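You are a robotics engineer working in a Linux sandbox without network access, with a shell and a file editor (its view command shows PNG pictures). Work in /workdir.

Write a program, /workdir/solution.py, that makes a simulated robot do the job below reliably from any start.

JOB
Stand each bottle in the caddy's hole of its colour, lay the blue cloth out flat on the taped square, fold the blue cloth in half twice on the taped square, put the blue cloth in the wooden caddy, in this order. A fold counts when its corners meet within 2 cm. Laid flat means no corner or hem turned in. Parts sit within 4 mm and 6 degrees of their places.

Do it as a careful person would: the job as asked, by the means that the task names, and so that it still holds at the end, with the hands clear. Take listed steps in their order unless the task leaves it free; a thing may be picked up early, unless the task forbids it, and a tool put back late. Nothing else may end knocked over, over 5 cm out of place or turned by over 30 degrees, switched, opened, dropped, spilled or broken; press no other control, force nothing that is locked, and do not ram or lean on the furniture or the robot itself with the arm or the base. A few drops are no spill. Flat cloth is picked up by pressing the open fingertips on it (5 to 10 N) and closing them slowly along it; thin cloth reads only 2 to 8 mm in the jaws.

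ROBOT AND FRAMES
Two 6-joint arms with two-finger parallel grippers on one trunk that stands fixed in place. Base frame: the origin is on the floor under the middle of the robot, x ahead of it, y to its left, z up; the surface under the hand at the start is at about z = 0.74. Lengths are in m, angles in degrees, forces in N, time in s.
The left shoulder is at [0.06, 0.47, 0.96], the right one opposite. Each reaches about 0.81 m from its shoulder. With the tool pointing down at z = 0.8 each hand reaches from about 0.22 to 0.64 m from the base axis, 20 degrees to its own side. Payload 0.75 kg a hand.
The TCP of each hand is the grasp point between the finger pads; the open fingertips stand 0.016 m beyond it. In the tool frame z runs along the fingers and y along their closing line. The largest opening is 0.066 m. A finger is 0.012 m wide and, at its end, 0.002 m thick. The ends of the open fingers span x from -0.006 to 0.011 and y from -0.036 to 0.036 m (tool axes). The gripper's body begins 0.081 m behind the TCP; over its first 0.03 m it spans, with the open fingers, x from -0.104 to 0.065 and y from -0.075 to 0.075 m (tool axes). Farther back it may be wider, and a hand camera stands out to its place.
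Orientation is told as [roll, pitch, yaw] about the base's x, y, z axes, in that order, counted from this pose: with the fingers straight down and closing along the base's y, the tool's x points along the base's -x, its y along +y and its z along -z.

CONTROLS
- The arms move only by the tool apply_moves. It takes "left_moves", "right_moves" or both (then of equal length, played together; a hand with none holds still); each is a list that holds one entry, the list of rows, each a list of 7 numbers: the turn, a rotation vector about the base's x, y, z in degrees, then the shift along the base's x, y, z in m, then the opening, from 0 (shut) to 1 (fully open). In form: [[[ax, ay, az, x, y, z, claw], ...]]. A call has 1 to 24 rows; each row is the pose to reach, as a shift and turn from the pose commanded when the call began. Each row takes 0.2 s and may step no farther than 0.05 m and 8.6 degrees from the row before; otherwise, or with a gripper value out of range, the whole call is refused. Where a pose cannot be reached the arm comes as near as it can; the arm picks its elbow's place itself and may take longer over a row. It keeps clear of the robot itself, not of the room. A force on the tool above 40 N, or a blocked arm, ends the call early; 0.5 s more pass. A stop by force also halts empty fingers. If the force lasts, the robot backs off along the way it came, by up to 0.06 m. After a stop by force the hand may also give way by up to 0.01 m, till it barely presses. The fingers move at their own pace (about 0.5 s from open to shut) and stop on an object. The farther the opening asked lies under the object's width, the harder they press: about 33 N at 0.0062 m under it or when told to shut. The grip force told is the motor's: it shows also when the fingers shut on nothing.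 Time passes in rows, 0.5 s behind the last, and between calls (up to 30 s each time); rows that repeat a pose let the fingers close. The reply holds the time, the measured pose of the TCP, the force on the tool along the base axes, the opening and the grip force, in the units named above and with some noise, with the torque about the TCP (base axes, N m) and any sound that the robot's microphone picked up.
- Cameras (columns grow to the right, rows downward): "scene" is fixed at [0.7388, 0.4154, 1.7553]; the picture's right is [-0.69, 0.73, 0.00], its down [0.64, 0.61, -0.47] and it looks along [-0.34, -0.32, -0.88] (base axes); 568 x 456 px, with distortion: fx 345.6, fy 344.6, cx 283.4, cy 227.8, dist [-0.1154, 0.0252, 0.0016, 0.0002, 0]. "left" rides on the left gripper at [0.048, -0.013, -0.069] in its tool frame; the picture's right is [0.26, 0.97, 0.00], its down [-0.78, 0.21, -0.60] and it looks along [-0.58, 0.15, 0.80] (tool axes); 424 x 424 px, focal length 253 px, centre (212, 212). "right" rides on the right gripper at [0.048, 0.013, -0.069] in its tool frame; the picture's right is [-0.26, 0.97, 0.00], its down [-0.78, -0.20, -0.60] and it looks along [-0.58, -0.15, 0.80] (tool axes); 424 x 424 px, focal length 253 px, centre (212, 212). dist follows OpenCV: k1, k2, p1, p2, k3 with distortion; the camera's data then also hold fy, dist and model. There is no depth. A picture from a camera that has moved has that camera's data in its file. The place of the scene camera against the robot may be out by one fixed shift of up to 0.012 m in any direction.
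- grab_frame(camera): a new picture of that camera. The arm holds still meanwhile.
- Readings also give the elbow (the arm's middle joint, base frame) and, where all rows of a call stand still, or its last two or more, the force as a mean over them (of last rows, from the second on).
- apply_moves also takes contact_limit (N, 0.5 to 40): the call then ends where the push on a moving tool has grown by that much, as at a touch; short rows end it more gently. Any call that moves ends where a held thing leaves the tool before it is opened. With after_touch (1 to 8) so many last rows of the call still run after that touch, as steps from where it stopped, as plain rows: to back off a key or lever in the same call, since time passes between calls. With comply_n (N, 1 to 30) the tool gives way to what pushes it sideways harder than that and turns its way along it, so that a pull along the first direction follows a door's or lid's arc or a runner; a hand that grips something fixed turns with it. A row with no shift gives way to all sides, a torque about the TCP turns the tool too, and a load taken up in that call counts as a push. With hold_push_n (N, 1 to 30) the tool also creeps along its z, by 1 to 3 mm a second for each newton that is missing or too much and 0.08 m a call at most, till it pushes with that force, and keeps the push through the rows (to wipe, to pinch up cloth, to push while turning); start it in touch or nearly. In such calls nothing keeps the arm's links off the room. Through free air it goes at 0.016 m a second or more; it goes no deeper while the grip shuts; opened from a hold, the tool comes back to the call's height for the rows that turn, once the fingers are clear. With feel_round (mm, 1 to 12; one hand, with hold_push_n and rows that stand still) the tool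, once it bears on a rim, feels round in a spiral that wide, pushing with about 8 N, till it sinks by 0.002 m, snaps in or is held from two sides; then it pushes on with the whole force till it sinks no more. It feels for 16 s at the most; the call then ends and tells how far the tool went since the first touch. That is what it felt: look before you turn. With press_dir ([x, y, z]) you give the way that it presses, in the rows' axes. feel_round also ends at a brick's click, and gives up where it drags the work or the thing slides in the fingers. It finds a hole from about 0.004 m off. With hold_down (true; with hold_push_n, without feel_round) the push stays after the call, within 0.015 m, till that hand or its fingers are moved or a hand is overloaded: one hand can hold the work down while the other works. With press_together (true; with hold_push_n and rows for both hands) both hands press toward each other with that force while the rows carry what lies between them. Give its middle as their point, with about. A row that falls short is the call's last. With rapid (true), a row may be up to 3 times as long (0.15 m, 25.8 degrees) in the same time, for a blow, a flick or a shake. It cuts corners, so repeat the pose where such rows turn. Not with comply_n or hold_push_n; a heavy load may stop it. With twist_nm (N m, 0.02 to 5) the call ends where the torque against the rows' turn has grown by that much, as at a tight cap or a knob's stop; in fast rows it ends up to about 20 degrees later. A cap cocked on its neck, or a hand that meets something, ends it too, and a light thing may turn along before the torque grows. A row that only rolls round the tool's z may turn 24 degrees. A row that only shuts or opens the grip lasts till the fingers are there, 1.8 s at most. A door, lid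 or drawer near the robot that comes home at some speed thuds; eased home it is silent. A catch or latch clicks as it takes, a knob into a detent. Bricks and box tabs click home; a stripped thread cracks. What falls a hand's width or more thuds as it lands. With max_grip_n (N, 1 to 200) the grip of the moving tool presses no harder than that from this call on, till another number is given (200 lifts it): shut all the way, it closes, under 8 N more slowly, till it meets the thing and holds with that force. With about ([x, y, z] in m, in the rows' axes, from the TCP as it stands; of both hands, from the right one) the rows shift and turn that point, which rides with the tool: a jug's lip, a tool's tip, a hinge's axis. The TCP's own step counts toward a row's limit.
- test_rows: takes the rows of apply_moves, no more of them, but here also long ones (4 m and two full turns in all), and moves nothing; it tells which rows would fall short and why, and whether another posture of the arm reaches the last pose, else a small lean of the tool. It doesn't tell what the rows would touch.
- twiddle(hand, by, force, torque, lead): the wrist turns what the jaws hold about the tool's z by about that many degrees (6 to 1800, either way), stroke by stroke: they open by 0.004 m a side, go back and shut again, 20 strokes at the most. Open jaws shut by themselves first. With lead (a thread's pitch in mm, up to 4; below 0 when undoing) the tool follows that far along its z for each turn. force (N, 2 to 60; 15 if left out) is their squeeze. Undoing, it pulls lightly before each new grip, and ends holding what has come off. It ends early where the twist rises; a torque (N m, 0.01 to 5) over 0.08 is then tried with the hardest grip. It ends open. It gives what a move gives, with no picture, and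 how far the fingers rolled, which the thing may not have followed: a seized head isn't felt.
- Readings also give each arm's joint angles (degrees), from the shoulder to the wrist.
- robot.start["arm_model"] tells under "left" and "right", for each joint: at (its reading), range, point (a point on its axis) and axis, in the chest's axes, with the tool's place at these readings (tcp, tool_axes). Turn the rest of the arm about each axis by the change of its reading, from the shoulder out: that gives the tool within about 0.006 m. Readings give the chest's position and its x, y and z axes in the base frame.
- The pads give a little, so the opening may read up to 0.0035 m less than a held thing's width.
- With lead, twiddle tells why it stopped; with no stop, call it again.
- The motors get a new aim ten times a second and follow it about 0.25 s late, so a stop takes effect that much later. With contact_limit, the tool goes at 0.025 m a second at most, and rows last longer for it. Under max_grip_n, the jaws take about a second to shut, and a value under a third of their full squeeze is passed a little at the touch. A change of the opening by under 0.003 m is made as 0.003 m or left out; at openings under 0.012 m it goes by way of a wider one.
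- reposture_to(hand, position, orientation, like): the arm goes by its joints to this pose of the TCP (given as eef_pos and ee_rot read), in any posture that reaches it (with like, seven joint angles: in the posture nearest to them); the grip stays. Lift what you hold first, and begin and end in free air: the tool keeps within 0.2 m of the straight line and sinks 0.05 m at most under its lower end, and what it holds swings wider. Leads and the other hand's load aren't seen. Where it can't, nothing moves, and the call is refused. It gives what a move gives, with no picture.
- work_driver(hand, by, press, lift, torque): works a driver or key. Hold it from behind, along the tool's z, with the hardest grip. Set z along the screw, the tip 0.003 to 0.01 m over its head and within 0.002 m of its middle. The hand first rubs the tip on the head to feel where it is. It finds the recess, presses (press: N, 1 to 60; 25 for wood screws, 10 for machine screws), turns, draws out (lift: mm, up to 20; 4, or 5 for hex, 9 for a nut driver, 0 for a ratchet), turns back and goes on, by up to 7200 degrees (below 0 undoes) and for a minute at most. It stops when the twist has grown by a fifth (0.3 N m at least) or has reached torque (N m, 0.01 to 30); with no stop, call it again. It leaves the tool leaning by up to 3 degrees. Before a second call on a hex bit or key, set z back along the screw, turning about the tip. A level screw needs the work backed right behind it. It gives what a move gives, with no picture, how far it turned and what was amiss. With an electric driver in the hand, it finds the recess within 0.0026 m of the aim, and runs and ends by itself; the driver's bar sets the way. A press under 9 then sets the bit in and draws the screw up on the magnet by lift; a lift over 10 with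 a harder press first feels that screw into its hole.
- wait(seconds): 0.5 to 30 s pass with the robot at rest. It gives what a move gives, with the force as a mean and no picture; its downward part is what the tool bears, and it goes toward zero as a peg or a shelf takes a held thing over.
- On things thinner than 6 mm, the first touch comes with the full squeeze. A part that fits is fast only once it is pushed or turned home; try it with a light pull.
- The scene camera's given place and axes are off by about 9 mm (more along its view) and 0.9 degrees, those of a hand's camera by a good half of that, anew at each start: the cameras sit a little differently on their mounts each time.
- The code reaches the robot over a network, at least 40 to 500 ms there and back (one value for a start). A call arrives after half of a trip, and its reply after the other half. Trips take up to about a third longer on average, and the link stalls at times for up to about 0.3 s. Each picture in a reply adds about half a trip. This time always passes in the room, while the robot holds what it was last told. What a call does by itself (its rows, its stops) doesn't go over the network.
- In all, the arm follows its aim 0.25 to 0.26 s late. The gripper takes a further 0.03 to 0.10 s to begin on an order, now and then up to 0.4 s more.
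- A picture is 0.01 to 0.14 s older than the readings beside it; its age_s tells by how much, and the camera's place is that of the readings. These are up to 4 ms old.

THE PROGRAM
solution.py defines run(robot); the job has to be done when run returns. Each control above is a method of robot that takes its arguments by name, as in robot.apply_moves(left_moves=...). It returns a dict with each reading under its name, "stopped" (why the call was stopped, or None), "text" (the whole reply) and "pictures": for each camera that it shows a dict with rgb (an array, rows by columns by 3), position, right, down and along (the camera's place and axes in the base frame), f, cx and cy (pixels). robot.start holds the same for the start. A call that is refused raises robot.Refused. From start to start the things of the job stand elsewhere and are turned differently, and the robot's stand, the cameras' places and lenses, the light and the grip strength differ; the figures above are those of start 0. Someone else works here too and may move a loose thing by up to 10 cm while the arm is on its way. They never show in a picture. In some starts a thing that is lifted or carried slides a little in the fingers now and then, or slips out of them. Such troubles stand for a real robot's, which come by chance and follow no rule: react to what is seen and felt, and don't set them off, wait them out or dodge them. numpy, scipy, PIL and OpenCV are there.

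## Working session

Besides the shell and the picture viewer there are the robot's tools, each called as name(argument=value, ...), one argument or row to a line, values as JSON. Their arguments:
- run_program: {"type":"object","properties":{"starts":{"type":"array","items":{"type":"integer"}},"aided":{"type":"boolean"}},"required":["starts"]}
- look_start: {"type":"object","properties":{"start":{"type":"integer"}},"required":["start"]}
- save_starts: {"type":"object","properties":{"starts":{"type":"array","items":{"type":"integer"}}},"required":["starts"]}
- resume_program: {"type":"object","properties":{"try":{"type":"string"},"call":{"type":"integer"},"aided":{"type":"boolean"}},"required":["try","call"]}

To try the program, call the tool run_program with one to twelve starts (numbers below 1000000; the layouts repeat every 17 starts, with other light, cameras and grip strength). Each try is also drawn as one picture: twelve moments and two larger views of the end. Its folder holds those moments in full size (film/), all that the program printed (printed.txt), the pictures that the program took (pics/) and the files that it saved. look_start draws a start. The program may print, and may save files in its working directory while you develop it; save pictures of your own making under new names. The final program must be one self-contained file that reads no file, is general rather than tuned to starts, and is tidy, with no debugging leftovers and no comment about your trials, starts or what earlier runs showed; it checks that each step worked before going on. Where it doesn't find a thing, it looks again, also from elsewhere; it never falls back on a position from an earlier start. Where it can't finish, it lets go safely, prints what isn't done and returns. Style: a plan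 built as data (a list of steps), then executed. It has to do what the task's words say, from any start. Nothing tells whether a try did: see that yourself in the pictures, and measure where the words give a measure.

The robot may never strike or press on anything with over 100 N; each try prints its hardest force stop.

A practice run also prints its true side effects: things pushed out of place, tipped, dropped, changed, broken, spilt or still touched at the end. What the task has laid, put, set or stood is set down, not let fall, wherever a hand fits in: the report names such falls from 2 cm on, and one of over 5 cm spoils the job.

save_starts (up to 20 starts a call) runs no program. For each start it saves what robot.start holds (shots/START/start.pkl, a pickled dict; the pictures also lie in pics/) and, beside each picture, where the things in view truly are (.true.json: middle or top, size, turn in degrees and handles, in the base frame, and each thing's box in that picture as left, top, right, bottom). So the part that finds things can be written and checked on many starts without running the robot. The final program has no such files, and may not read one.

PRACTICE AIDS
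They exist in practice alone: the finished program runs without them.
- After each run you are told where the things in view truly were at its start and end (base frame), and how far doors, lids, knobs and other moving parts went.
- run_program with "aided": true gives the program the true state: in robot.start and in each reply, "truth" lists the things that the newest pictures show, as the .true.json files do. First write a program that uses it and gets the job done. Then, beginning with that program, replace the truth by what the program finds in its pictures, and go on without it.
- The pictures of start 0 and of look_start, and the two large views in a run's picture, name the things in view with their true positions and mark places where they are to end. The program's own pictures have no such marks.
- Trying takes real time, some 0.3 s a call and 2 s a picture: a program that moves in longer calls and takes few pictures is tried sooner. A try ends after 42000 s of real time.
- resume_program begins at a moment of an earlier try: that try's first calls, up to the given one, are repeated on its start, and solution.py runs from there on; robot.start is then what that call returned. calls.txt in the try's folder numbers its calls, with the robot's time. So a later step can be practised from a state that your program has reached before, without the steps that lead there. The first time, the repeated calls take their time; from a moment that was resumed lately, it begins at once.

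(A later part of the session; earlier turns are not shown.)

```bash
cd /workdir; ls; ls runs | tail -5; wc -l solution.py dev/m*.py dev/e8.py; cat dev/e8.py; df -h /workdir | tail -1
```

```text
dev
dev_run7
pics
runs
shots
solution.py
start0
tmp
007_start5
007_start6
007_start7
007_start8
007_start9
  1940 solution.py
   711 dev/m1_core.py
   284 dev/m2_see_bottles.py
   123 dev/m3_see_cloth.py
   183 dev/m4_bottles.py
   464 dev/m5_cloth.py
    63 dev/m6_plan.py
    75 dev/mock.py
    10 dev/e8.py
  3853 total
_run = run
@harness
def run(robot):
    global BOTTLE_GRIP
    V, t0 = START % 17, time.time()
    TUNE.update(stow=["spine", "open", "hems", "corner"][V % 4], fold_bite=[0.02, 0.028, 0.024][V % 3], fold_wipe=[0.03, 0.0][V // 3 % 2],
                fold2_shift=[0.0, 0.2][V // 2 % 2], stroke=[0.003, 0.005][V % 2], rounds=14, late=lambda: time.time() - t0 > 4200)
    BOTTLE_GRIP = [12.0, 16.0][V // 4 % 2]
    say(TUNE, BOTTLE_GRIP)
    _run(robot)
/dev/vda        252G  3.3G   78G   4% /
```

```bash
cd /workdir; cat dev/m1*.py
```

```text
from contextlib import suppress
from functools import cached_property
from itertools import permutations, product
from typing import Callable, NamedTuple

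import cv2
import numpy as np
from scipy.ndimage import gaussian_filter1d, minimum_filter1d, uniform_filter1d
from scipy.optimize import brentq, least_squares, linear_sum_assignment
from scipy.spatial.distance import cdist
from scipy.spatial.transform import Rotation

cv2.setNumThreads(1)

HANDS = ("left", "right")
SIDE = {"left": 1, "right": -1}
OTHER = {"left": "right", "right": "left"}
TABLE = 0.74
UP = np.array([0.0, 0.0, 1.0])

# The gripper. Poses in this program are those of the point midway between the fingertips.
JAW = 0.066
TIP = np.array([0.004, 0.0, 0.016])
TIP_CORNERS = np.array([[x, y, 0.0158] for y in (-0.033, 0.033) for x in (0.009, -0.0014)])
POINTING_DOWN = np.diag([-1.0, 1.0, -1.0])

# The joints: dead band by friction and sag (degrees), stiffness (N m a degree).
JOINTS = [0, 1, 3, 4, 5, 6]
FRICTION = np.array([0.15, 0.85, 0.45, 0.13, 0.25, 0.2])
SAG = np.array([0.0, -1.1, 0.0, 0.0, -0.3, 0.0])
STIFFNESS = np.array([4.0, 4.0, 6.0, 3.0, 4.0, 2.0])
FRICTION_FORCE = 3.0
# How far the wrist may go from the shoulder, and how far the elbow stays bent (degrees).
SPAN, LEAST_BEND = 0.597, 17.0

# The taped square: half the distance between the tapes' middles along x and y, and the tape's width.
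SQUARE_HALF = np.array([0.16, 0.18])
TAPE = 0.02


class Trouble(Exception):
    """An attempt at a step has gone wrong."""


class Stopped(Trouble):
    """The robot has ended a move early."""


# ---------------------------------------------------------------- geometry

def unit(v):
    v = np.asarray(v, float)
    return v / (np.linalg.norm(v, axis=-1, keepdims=True) + 1e-12)


def dist(a, b):
    return float(np.linalg.norm(np.asarray(a, float) - b))


def at(xy, height=0.0):
    """The point that high above a place on the table."""
    xy = np.asarray(xy, float)[..., :2]
    return np.concatenate([xy, np.full(xy.shape[:-1] + (1,), TABLE + height)], -1)


def heading(v):
    return float(np.degrees(np.arctan2(v[1], v[0])))


def along(degrees):
    return np.array([np.cos(np.radians(degrees)), np.sin(np.radians(degrees))])


def wrap(degrees, period=360.0):
    return (degrees + period / 2) % period - period / 2


def exp_rot(vector):
    return Rotation.from_rotvec(vector).as_matrix()


def log_rot(matrix):
    return Rotation.from_matrix(matrix).as_rotvec()


def turn_between(a, b):
    return float(np.degrees(np.linalg.norm(log_rot(a @ b.T))))


def tool(yaw=0.0, lean=0.0, roll=0.0):
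    """Fingers down and closing across the heading yaw, their tips swung forward by lean."""
    return Rotation.from_euler("xyz", [roll, -lean, yaw], degrees=True).as_matrix() @ POINTING_DOWN


def swing_and_yaw(R):
    """A hand's axes as a tilt (a rotation vector) of the upright hand with some heading."""
    axis = np.cross(-UP, R[:, 2])
    swing = unit(axis) * np.arctan2(np.linalg.norm(axis), -R[2, 2])
    return swing, heading(exp_rot(-swing) @ R[:, 1]) - 90


def hand_shape(p, R, opening=JAW):
    """Points on the fingers, the camera, the body and the wrist of a hand."""
    fingers = [(x * (0.0085 + 0.15 * h), y * (opening / 2 + thick), h) for h in np.arange(0, 0.09, 0.02)
               for x in (-1, 1) for y in (-1, 1) for thick in (0, 0.003 + 0.5 * h)]
    camera = product((0.03, 0.05, 0.07), (-0.03, 0, 0.03), (0.068,))
    body = product(np.linspace(-0.108, 0.061, 7), np.linspace(-0.075, 0.075, 7), (0.097, 0.127))
    wrist = product((-0.05, 0, 0.05), (-0.05, 0, 0.05), (0.16, 0.19, 0.22, 0.25))
    return p + (np.array([*fingers, *camera, *body, *wrist]) * [1, 1, -1]) @ R.T


# ---------------------------------------------------------------- cameras

class View:
    """A picture with its camera's place p and axes R."""

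    def __init__(self, picture):
        self.rgb = np.ascontiguousarray(picture["rgb"][..., :3])
        self.p = np.array(picture["position"], float)
        axes = np.array([picture["right"], picture["down"], picture["along"]], float)
        self.R = Rotation.from_matrix(axes.T).as_matrix()
        self.focal = np.array([picture["f"], picture.get("fy", picture["f"])], float)
        self.centre = np.array([picture["cx"], picture["cy"]], float) - 0.5
        self.lens = None if picture.get("dist") is None else np.array(picture["dist"], float)
        self.log = np.log(cv2.GaussianBlur(self.rgb.astype(np.float32), (0, 0), 0.7) + 4)
        self.clear = np.ones(self.rgb.shape[:2], np.float32)

    @cached_property
    def grey(self):
        """The colour of the bare table, as a logarithm."""
        pixels = np.stack(np.meshgrid(*[np.arange(2, size, 5.0) for size in self.rgb.shape[1::-1]]), -1).reshape(-1, 2)
        places, shades = self.hit(pixels), read_pixels(self.log, pixels)
        bare = ((read_pixels(self.clear, pixels) > 0.99) & (np.ptp(shades, axis=1) < 0.4)
                & (places[:, 0] > -SQUARE_HALF[0] - 0.03) & (np.linalg.norm(places - self.p * [1, 1, 0] - TABLE * UP, axis=1) < 0.4))
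        return np.median(shades[bare], 0) if bare.sum() > 50 else np.full(3, np.median(shades))

    def project(self, points):
        local = (np.asarray(points, float) - self.p) @ self.R
        xy = local[..., :2] / np.maximum(local[..., 2:], 1e-3)
        if self.lens is not None:
            k1, k2, p1, p2, k3 = self.lens
            x, y = xy[..., 0], xy[..., 1]
            r2 = np.minimum(x * x + y * y, 2.0)
            k = 1 + r2 * (k1 + r2 * (k2 + r2 * k3))
            xy = np.stack([x * k + 2 * p1 * x * y + p2 * (r2 + 2 * x * x),
                           y * k + p1 * (r2 + 2 * y * y) + 2 * p2 * x * y], -1)
        return xy * self.focal + self.centre

    def rays(self, pixels):
        xy = (np.asarray(pixels, float) - self.centre) / self.focal
        if self.lens is not None:
            xy = cv2.undistortPoints(xy.reshape(-1, 1, 2), np.eye(3), self.lens).reshape(xy.shape)
        return np.concatenate([xy, np.ones_like(xy[..., :1])], -1) @ self.R.T

    def hit(self, pixels, height=0.0):
        """Where the pixels' rays meet the level that high above the table."""
        rays = self.rays(pixels)
        return self.p + rays * ((TABLE + height - self.p[2]) / np.minimum(rays[..., 2:], -1e-3))

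    def sample(self, image, points):
        """The image's values at points in space; zero outside it."""
        return read_pixels(image, self.project(points))


def read_pixels(image, pixels):
    flat = np.clip(pixels, -9, 9999).astype(np.float32).reshape(-1, 2)
    grid = np.resize(flat, (-(-len(flat) // 1024), 1024, 2))
    values = cv2.remap(image, grid, None, cv2.INTER_LINEAR).reshape((-1,) + image.shape[2:])
    return values[:len(flat)].reshape(pixels.shape[:-1] + image.shape[2:])


def edge_offsets(profiles, offsets):
    """Where each profile rises most steeply, and how steeply."""
    slope = np.maximum(gaussian_filter1d(profiles, 1.5, axis=-1, order=1, mode="nearest"), 0)
    peak = slope.max(-1, keepdims=True)
    near = np.abs(np.arange(slope.shape[-1]) - slope.argmax(-1)[..., None]) <= 6
    weight = np.maximum(slope - 0.5 * peak, 0) * near + 1e-9
    return (weight * offsets).sum(-1) / weight.sum(-1), peak[..., 0]


def fit_line(points):
    """The line (nx, ny, c) with nx x + ny y + c = 0 through most of the points."""
    points = np.asarray(points, np.float32)
    dx, dy, x, y = cv2.fitLine(points, cv2.DIST_L1, 0, 1e-5, 1e-4).ravel().astype(float)
    return np.array([-dy, dx, dy * x - dx * y])


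def crossing(a, b):
    point = np.cross(a, b)
    return point[:2] / (point[2] if abs(point[2]) > 1e-9 else 1e-9)


def find_fingertips(view, side, expected):
    """The four corners of the open fingertips in a hand camera's picture, or None."""
    grey = view.log.mean(2)
    corners = []
    for finger, edge_headings in enumerate(((174, 118), (29, 78))):
        first, second = expected[2 * finger:2 * finger + 2]
        before, after = (along(h) * [side, 1] * 40 for h in edge_headings)
        outline = np.array([first + before, first, second, second + after])
        ways = unit(np.diff(outline, axis=0))
        outward = ways[:, ::-1] * [1, -1] * side * (1 - 2 * finger)
        shares = np.linspace(0.2, 0.8, 12)[:, None]
        spots = outline[:-1, None] + np.diff(outline, axis=0)[:, None] * shares
        shifts = np.stack(np.meshgrid(*[np.arange(-40, 41, 1.5)] * 2), -1).reshape(-1, 1, 1, 2)
        contrast = (read_pixels(grey, spots + shifts + 3 * outward[:, None])
                    - read_pixels(grey, spots + shifts - 3 * outward[:, None]))
        score = np.clip(contrast, -0.6, 0.6).mean((1, 2))
        if score.max() < 0.25:
            return None
        spots = spots + shifts[score.argmax()]
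        offsets = np.arange(-5, 5.1, 0.4)
        across = read_pixels(np.exp(grey), spots[:, :, None] + offsets[:, None] * outward[:, None, None])
        edges = spots + edge_offsets(across, offsets)[0][..., None] * outward[:, None]
        lines = [fit_line(edge) for edge in edges]
        corners += [crossing(lines[0], lines[1]), crossing(lines[1], lines[2])]
    return np.array(corners)


def tape_likeness(view):
    """Per pixel: how yellow, how bright, whether seen."""
    warm = (view.log[..., 0] + view.log[..., 1]) / 2
    return np.dstack([warm - view.log[..., 2], warm, view.clear])


def band_score(middle, one_side, other_side):
    """Above 0.4 where a band is brighter and yellower than the like ground on both its sides."""
    rise = np.minimum(middle - one_side, middle - other_side)
    unlike = np.abs(one_side - other_side)
    score = np.minimum(rise[..., 0] / 0.15, rise[..., 1] / 0.2) - unlike[..., 1] - 2 * unlike[..., 0]
    return np.where(np.minimum(one_side[..., 2], other_side[..., 2]) > 0.99, score, -1.0)


def square_sides(step):
    """For each side of the square: the axis across it, its sign, and points along its middle."""
    for axis in (0, 1):
        for sign in (-1, 1):
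            run = np.arange(0.025 - SQUARE_HALF[1 - axis], SQUARE_HALF[1 - axis] - 0.024, step)
            points = np.zeros((len(run), 2))
            points[:, axis], points[:, 1 - axis] = sign * SQUARE_HALF[axis], run
            yield axis, sign, points


def search_square(view):
    """The centre and heading of the taped square wherever it shows best in a view, or None."""
    cell = 0.004
    xs, ys = np.arange(0.0, 1.0, cell), np.arange(-0.6, 0.6, cell)
    plan = cv2.blur(view.sample(tape_likeness(view), at(np.stack(np.meshgrid(xs, ys, indexing="ij"), -1))), (2, 2))
    bands = [band_score(plan, np.roll(plan, 5, a), np.roll(plan, -5, a)) > 0.4 for a in (0, 1)]
    bands = [cv2.GaussianBlur(b.astype(np.float32), (0, 0), 2) for b in bands]
    best = (0.35, None)
    for yaw in np.arange(-24, 25, 2.0):
        votes = 0
        for axis, _, points in square_sides(0.02):
            shifts = np.round(points @ [along(yaw), along(yaw + 90)] / cell).astype(int)
            votes = votes + np.sqrt(np.mean([np.roll(bands[axis], -s, (0, 1)) for s in shifts], 0)) / 4
        i, j = np.unravel_index(votes.argmax(), votes.shape)
        if votes[i, j] > best[0]:
            best = (votes[i, j], (np.array([xs[i], ys[j]]), yaw))
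    return best[1]


def tape_edges(view, features, reach):
    """Rows (u, v, axis, coordinate): pixels on the tape's edges and where they belong."""
    offsets = np.arange(-reach - TAPE, reach + TAPE, 0.001)
    width, flank = 20, 16
    rows = []
    for axis, sign, points in square_sides(0.008):
        across = np.eye(2)[axis]
        strips = view.sample(features, at(points[:, None] + offsets[:, None] * across))
        ground = uniform_filter1d(strips, 6, axis=1)
        score = band_score(uniform_filter1d(strips, 12, axis=1), np.roll(ground, flank, 1), np.roll(ground, -flank, 1))
        score[:, :width] = score[:, -width:] = -1
        for i in np.flatnonzero(score.max(1) > 0.4):
            for edge in (-1, 1):
                span = score[i].argmax() + edge * np.arange(flank, 2, -1)
                offset = edge_offsets(strips[i, span, :2].sum(1), offsets[span])[0]
                pixel = view.project(at(points[i] + offset * across))
                rows.append([*pixel, axis, sign * SQUARE_HALF[axis] + edge * TAPE / 2])
    return np.array(rows).reshape(-1, 4)


def register(view, shift_doubt, turn_doubt):
    """Corrects the view's camera pose by the tape; gives the fit's information matrix, or None."""
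    p, R = view.p, view.R
    features = tape_likeness(view)
    doubt = np.repeat([shift_doubt, turn_doubt], 3)
    change = np.zeros(6)
    stages = ((0.05, 0.008), (0.025, 0.003), (0.008, 0.001))

    def misfit(x, rows, scale):
        view.p, view.R = p + x[:3], exp_rot(x[3:]) @ R
        errors = view.hit(rows[:, :2])[np.arange(len(rows)), rows[:, 2].astype(int)] - rows[:, 3]
        return np.r_[errors, x / doubt * scale]

    for reach, scale in stages[0 if turn_doubt > 0.03 else 1:]:
        rows = tape_edges(view, features, reach)
        if len(rows) < 30:
            view.p, view.R = p, R
            return None
        fit = least_squares(misfit, change, loss="cauchy", f_scale=scale, args=(rows, scale))
        change = fit.x
        good = np.abs(misfit(change, rows, scale)[:-6]) < 0.002
    if good.mean() < 0.8:
        view.p, view.R = p, R
        return None
    slopes = fit.jac[:-6][good] / 0.0015
    return slopes.T @ slopes


# ---------------------------------------------------------------- arms

class Calibration:
    """What the pictures tell of the robot's stand and of each arm's errors.

    Positions in this program are told from the middle of the taped square, x away from the robot.
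    """

    # Joint offsets (6), a shift of the whole arm (3), shift (3) and turn (3) of the camera on its mount.
    ARM_DOUBT = np.r_[np.radians([1.2, 0.6, 0.8, 3.0, 2.5, 2.5]), 0.005, 0.005, 0.003, [0.004] * 3, [0.006] * 3]

    def __init__(self):
        doubt = np.r_[self.ARM_DOUBT, self.ARM_DOUBT, 0.04, 0.04, 0.07]
        self.errors, self.evidence, self.information = np.zeros(33), np.zeros(33), np.diag(doubt ** -2.0)
        self.rough_stand = np.zeros(3)

    def stand(self):
        """The place and axes of the robot's base."""
        x, y, yaw = self.rough_stand + self.errors[30:]
        return np.array([x, y, 0.0]), exp_rot(yaw * UP)

    def state(self):
        return self.errors, self.evidence, self.information

    def take(self, misfit, weight):
        """Takes in a measurement whose misfit depends on the errors."""
        evidence, information = self.evidence, self.information
        for _ in range(3):
            errors, base = self.errors, misfit()
            slopes = []
            for step in np.eye(33) * 1e-5:
                self.errors = errors + step
                slopes.append((misfit() - base) / 1e-5)
            slopes = np.array(slopes)
            self.information = information + slopes @ weight @ slopes.T
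            self.evidence = evidence + slopes @ weight @ (errors @ slopes - base)
< truncated lines 347-420 >
...adings (near q) that bring the fingertips to that pose, and by how much they miss it."""
        facing, offsets = self.facing(p), np.degrees(self.errors[:6])
        usual = np.array([-self.side * facing, 30, 75, 0, 70, self.side * wrap(swing_and_yaw(R)[1] - facing)])
        origin, axes = self.calibration.stand()
        goal = (p - R @ TIP - origin) @ axes - self.errors[6:9], axes.T @ R
        best = self.inverse(*goal, usual if q is None else q + offsets)
        if q is not None and best[1] > 0.003:
            best = min(best, self.inverse(*goal, usual), key=lambda found: found[1])
        return best[0] - offsets, best[1]

    def overreach(self, p, R):
        return dist(p + R @ self.wrist, self.shoulder) - SPAN

    def eased(self, p, R):
        """The axes R, tilted outward just as far as the arm's length needs."""
        across = np.r_[along(self.facing(p) - 90), 0]

        def excess(angle):
            return self.overreach(p, exp_rot(across * angle) @ R)

        if excess(0.0) <= 0:
            return R
        return exp_rot(across * (brentq(excess, 0.0, 1.0, xtol=1e-4) if excess(1.0) < 0 else 1.0)) @ R

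    def facing(self, p):
        return heading(np.asarray(p)[:2] - self.shoulder[:2])

    def yaw_of(self, p, R):
        """The hand's heading, counted so that it never passes the wrist's end."""
        return self.facing(p) + wrap(swing_and_yaw(R)[1] - self.facing(p))

    def reaches(self, p, R):
        """Whether the pose is reached clear of the joints' ends and of the stretched postures."""
        if self.overreach(p, R) > -0.004:
            return False
        q, miss = self.solve(p, R)
        margin = np.array([5, 4, 4, 5, 4, 10])
        return miss < 0.001 and q[4] > 12 and (q > self.limits[0] + margin).all() and (q < self.limits[1] - margin).all()

    def read(self, reply):
        turn = Rotation.from_euler("xyz", reply[self.name + "_ee_rot"], degrees=True).as_matrix()
        rounded = np.array(reply[self.name + "_joint angles"])[JOINTS]
        q, miss = self.inverse(np.array(reply[self.name + "_eef_pos"]), turn @ POINTING_DOWN, rounded)
        self.q = q if np.abs(q - rounded).max() < 1.0 else rounded
        self.opening = reply[self.name + "_opening"]
        self.force = np.array(reply[self.name + "_force"])

    def resume(self):
        """Takes the present posture as the one that was asked for."""
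        self.wanted, self.drag, self.push = self.q.copy(), np.zeros(6), np.zeros(3)
        self.told = self.forward(self.q + SAG)[:2]
        self.aim = self.pose()

    def order(self, p, R, push):
        """The TCP pose to command for a fingertip pose, allowing for sag, friction and a push."""
        q = self.solve(p, self.eased(p, R), self.wanted)[0]
        self.drag = np.clip(self.drag + (q - self.wanted) / 0.08, -1, 1)
        self.wanted, self.aim, self.push = q, (p, R), push
        give = self.forward(q)[2][:3].T @ push / STIFFNESS
        return self.forward(np.clip(q + SAG + FRICTION * self.drag + give, *(self.limits + [[0.5], [-0.5]])))[:2]

    def learn_offset(self):
        """In free air, what the arm is off by shows where its command truly lies."""
        found = self.wanted + 0.9 * (self.q - self.wanted)
        (p, R), (p_wanted, R_wanted) = self.forward(found)[:2], self.forward(self.wanted)[:2]
        self.told, self.wanted = (self.told[0] + p - p_wanted, R @ R_wanted.T @ self.told[1]), found

    def camera(self, q):
        p, R = self.true_tcp(q)
        return p + R @ (self.mount[0] + self.errors[9:12]), R @ exp_rot(self.errors[12:]) @ self.mount[1]

    def posture_of(self, view):
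        R = view.R @ self.mount[1].T
        return self.inverse(view.p - R @ self.mount[0], R, self.q)[0]

    def tips_in_picture(self, view, points=TIP_CORNERS):
        local = (points * [1, self.side, 1] - self.mount[0] - self.errors[9:12]) @ exp_rot(self.errors[12:]) @ self.mount[1]
        return local[:, :2] / local[:, 2:] * view.focal + view.centre


def between(a, b, shares, turn=None):
    """Waypoints (p, R, claw, push) on the straight way from a to b; the hand turns the short way or by turn."""
    (swing, yaw), (last_swing, last_yaw) = swing_and_yaw(a[1]), swing_and_yaw(b[1])
    turn = wrap(last_yaw - yaw) if turn is None else turn
    return [(a[0] + (b[0] - a[0]) * s, exp_rot(swing + (last_swing - swing) * s) @ tool(yaw + turn * s),
             a[2] + (b[2] - a[2]) * s, a[3] + (b[3] - a[3]) * s) for s in shares]


def to(p=None, R=None, claw=None, press=0.0):
    """A goal for one hand; what is left out stays as it is. press: its push on the table, in N."""
    return None if p is None else np.asarray(p, float), R, claw, -press * UP


def leg(step=0.042, rows=1, **goals):
    """A straight stretch for the named hands, in at least that many rows of at most that step."""
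    return goals, step, rows


def resting(hand):
    return to([-0.12, SIDE[hand] * 0.42, TABLE + 0.32], tool(-SIDE[hand] * 45), 1.0)


class Rig:
    """The robot with both its arms and its cameras."""

    def __init__(self, robot):
        self.robot = robot
        self.calibration = Calibration()
        self.arms = {hand: Arm(hand, robot.start, self.calibration) for hand in HANDS}
        self.square_found, self.moves = False, 0

    def route(self, legs):
        hands = [hand for hand in HANDS if any(hand in goals for goals, _, _ in legs)]
        now = {h: (*self.arms[h].aim, self.arms[h].claw, self.arms[h].push) for h in hands}
        paths = {h: [] for h in hands}
        for goals, step, rows in legs:
            ends = {h: tuple(old if new is None else new for old, new in zip(now[h], goals.get(h, now[h])))
                    for h in hands}
            turns = {h: self.arms[h].yaw_of(*ends[h][:2]) - self.arms[h].yaw_of(*now[h][:2]) for h in hands}
            for h in hands:
                angle = max(abs(turns[h]), turn_between(ends[h][1], now[h][1]))
                rows = max(rows, dist(ends[h][0], now[h][0]) / step, angle / 7.4)
            rows = int(np.ceil(rows))
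            for h in hands:
                paths[h] += between(now[h], ends[h], np.arange(1, rows + 1) / rows, turns[h])
            now = ends
        return paths

    def commands(self, paths):
        """Rows {hand: (p, R, claw, 0)} of commanded poses, none farther apart than a row may step."""
        rows = [{h: (*self.arms[h].told, self.arms[h].claw, 0) for h in paths}]
        for waypoints in zip(*paths.values()):
            last = rows[-1]
            row = {h: (*self.arms[h].order(p, R, push), claw, 0) for h, (p, R, claw, push) in zip(paths, waypoints)}
            parts = max(max(dist(row[h][0], last[h][0]) / 0.0495, turn_between(row[h][1], last[h][1]) / 8.55) for h in row)
            parts = max(1, int(np.ceil(parts)))
            pieces = {h: between(last[h], row[h], np.arange(1, parts + 1) / parts) for h in row}
            rows += [{h: pieces[h][k] for h in row} for k in range(parts)]
        return rows[1:]

    def move(self, *legs, free=True, **options):
        """Plays the legs. free: the hands end in free air."""
        paths = self.route(legs)
        rows = self.commands(paths)
        self.moves += 1
        for first in range(0, len(rows), 24):
            part = rows[first:first + 24]
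            moves = {}
            for hand in paths:
                p0, R0 = self.arms[hand].told
                moves[hand + "_moves"] = [[[*np.degrees(log_rot(R @ R0.T)).tolist(), *(p - p0).tolist(),
                                            float(np.clip(claw, 0, 1))] for p, R, claw, _ in (row[hand] for row in part)]]
            reply = self.robot.apply_moves(**moves, **options)
            for arm in self.arms.values():
                arm.read(reply)
            for hand in paths:
                p, R, self.arms[hand].claw, _ = part[-1][hand]
                self.arms[hand].told = (p, R)
            if reply["stopped"]:
                for hand in paths:
                    self.arms[hand].resume()
                raise Stopped(reply["stopped"])
        for hand in paths:
            if free and not self.arms[hand].push.any():
                self.arms[hand].learn_offset()

    def come_anew(self, **goals):
        """Comes down on the goals from a little above, so that the joints' friction acts as it did before."""
        goals = {h: (self.arms[h].aim[0] if goal[0] is None else goal[0], *goal[1:]) for h, goal in goals.items()}
        self.move(leg(rows=2, **{h: (goal[0] + 0.009 * UP, *goal[1:]) for h, goal in goals.items()}), leg(rows=2, **goals))

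    def settle(self, hands, tolerance=0.002, upright=0.003):
        """Works off what the hands still miss their aim by."""
        for _ in range(3):
            misses = {h: self.arms[h].pose()[0] - self.arms[h].aim[0] for h in hands}
            say("      settle", {h: np.round(m * 1000, 1).tolist() for h, m in misses.items()})  #dev
            off = [h for h, miss in misses.items() if np.hypot(*miss[:2]) > tolerance or abs(miss[2]) > upright]
            if not off:
                return
            self.come_anew(**{h: to() for h in off})

    def press(self, hands, force):
        """Presses the fingertips down from just over the table; gives for each hand the push to ask for."""
        asked = dict.fromkeys(hands, force)
        for _ in range(4):
            self.move(leg(rows=2, **{h: to(press=asked[h]) for h in hands}), leg(**{h: to(press=asked[h]) for h in hands}))
            lacking = {h: force + FRICTION_FORCE - self.arms[h].force[2] for h in hands}
            say("press", asked, {h: (self.arms[h].force.tolist(), round(self.arms[h].pose()[0][2] - TABLE, 4)) for h in hands})  #dev
            if all(-5 < lack < 2 for lack in lacking.values()):
                break
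            asked = {h: float(np.clip(asked[h] + 0.8 * lacking[h], 1, 2.5 * force)) for h in hands}
        return asked

    def rest(self):
        """Lifts both hands and takes them aside."""
        if self.square_found:
            self.move(leg(**{h: to(at(arm.aim[0], max(0.2, arm.aim[0][2] - TABLE))) for h, arm in self.arms.items()}),
                      leg(**{hand: resting(hand) for hand in HANDS}))

    def is_resting(self):
        return all(dist(arm.pose()[0], resting(hand)[0]) < 0.05 for hand, arm in self.arms.items())

    def look(self, camera):
        """A new picture, its camera's pose corrected as well as is known."""
        view = View(self.robot.grab_frame(camera=camera)["pictures"][camera])
        if camera == "scene":
            origin, axes = self.calibration.stand()
            view.p, view.R = origin + axes @ view.p, axes @ view.R
            if self.square_found:
                register(view, 0.03, 0.04)
            return view
        arm = self.arms[camera]
        q = arm.posture_of(view)
        if not arm.mount_known and arm.opening > JAW - 0.001:
            self.calibrate_mount(arm, view)
        view.clear = self.clear_of_fingers(arm, view)
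        view.p, view.R = arm.camera(q)
        if self.square_found:
            arm.calibrations += self.calibrate_arm(arm, view, q)
        view.tool = arm.pose(q)
        return view

    def find_square(self, camera):
        """Looks for the taped square, from whose middle all positions are told from then on."""
        found = search_square(self.look(camera))
        if found:
            centre, yaw = found
            self.calibration.rough_stand = np.array([-centre @ along(yaw), -centre @ along(yaw + 90), -np.radians(yaw)])
            self.square_found = True
            for arm in self.arms.values():
                arm.aim = arm.pose(arm.wanted)
        return self.square_found

    def get_bearings(self):
        """Finds the taped square and calibrates both arms on it."""
        for hand in HANDS:
            self.look(hand)
        if not self.square_found and not any(self.find_square(camera) for camera in ("scene", *HANDS)):
            self.move(leg(**{hand: to([0.3, SIDE[hand] * 0.25, TABLE + 0.35], tool(-SIDE[hand] * 70), 1.0) for hand in HANDS}))
            raise Trouble("the taped square is not to be seen")
        for place, height, yaw, lean in (((-0.08, 0.21), 0.35, -90, 10), ((0.0, 0.2), 0.24, -90, 0), ((-0.12, 0.16), 0.25, -20, 0)):
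            self.move(leg(**{h: to(at(np.array(place) * [1, SIDE[h]], height), tool(SIDE[h] * yaw, lean), 1.0) for h in HANDS}),
                      leg(left=to(), right=to()))
            for hand in HANDS:
                self.look(hand)
        say("calibrated", [(a.calibrations, a.mount_known) for a in self.arms.values()], self.calibration.stand()[0])  #dev
        self.move(leg(left=resting("left")))

    def has_bearings(self):
        return all(arm.calibrations > 0 for arm in self.arms.values())

    def calibrate_mount(self, arm, view):
        """The open fingertips in the picture tell how the camera sits on the hand."""
        tips = find_fingertips(view, arm.side, arm.tips_in_picture(view))
        if tips is None:
            return
        fit, before = self.calibration, self.calibration.state()
        fit.take(lambda: (arm.tips_in_picture(view) - tips).ravel(), np.eye(8))
        arm.mount_known = np.abs(arm.tips_in_picture(view) - tips).max() < 2.5
        if not arm.mount_known:
            fit.errors, fit.evidence, fit.information = before

    def calibrate_arm(self, arm, view, q):
        """The tape in the picture tells where the hand truly is; gives whether it showed well enough."""
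        doubt = np.diag(np.linalg.inv(self.calibration.information))[arm.share]
        information = register(view, *((0.02, 0.08) if doubt[3:5].sum() > np.radians(1.5) ** 2 else (0.004, 0.012)))
        if information is None:
            return False
        scatter = np.diag(np.repeat([0.0007, 0.002], 3) ** 2)

        def misfit():
            p, R = arm.camera(q)
            return np.r_[p - view.p, log_rot(R @ view.R.T)]

        self.calibration.take(misfit, information @ np.linalg.inv(np.eye(6) + scatter @ information))
        trust = np.linalg.inv(scatter)
        change = np.linalg.solve(information + trust, trust @ misfit())
        view.p, view.R = view.p + change[:3], exp_rot(change[3:]) @ view.R
        return True

    @staticmethod
    def clear_of_fingers(arm, view):
        """One where the hand's own fingers do not hide the view."""
        clear = np.ones(view.rgb.shape[:2], np.float32)
        for sign in (-1, 1):
            inner = arm.opening / 2 - 0.001
            section = [(0.011, 0.003, 0.017), (-0.003, 0.003, 0.017), (0.021, 0.022, -0.024), (-0.016, 0.02, -0.06)]
            points = np.array([[x, sign * (inner + y), z] for x, thick, z in section for y in (0, thick)]
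                              + [[0.024, sign * (inner + 0.05), -0.03], [-0.016, sign * (inner + 0.05), -0.06]])
            hull = cv2.convexHull(np.round(arm.tips_in_picture(view, points)).astype(np.int32))
            cv2.fillConvexPoly(clear, hull, 0)
        return clear
```

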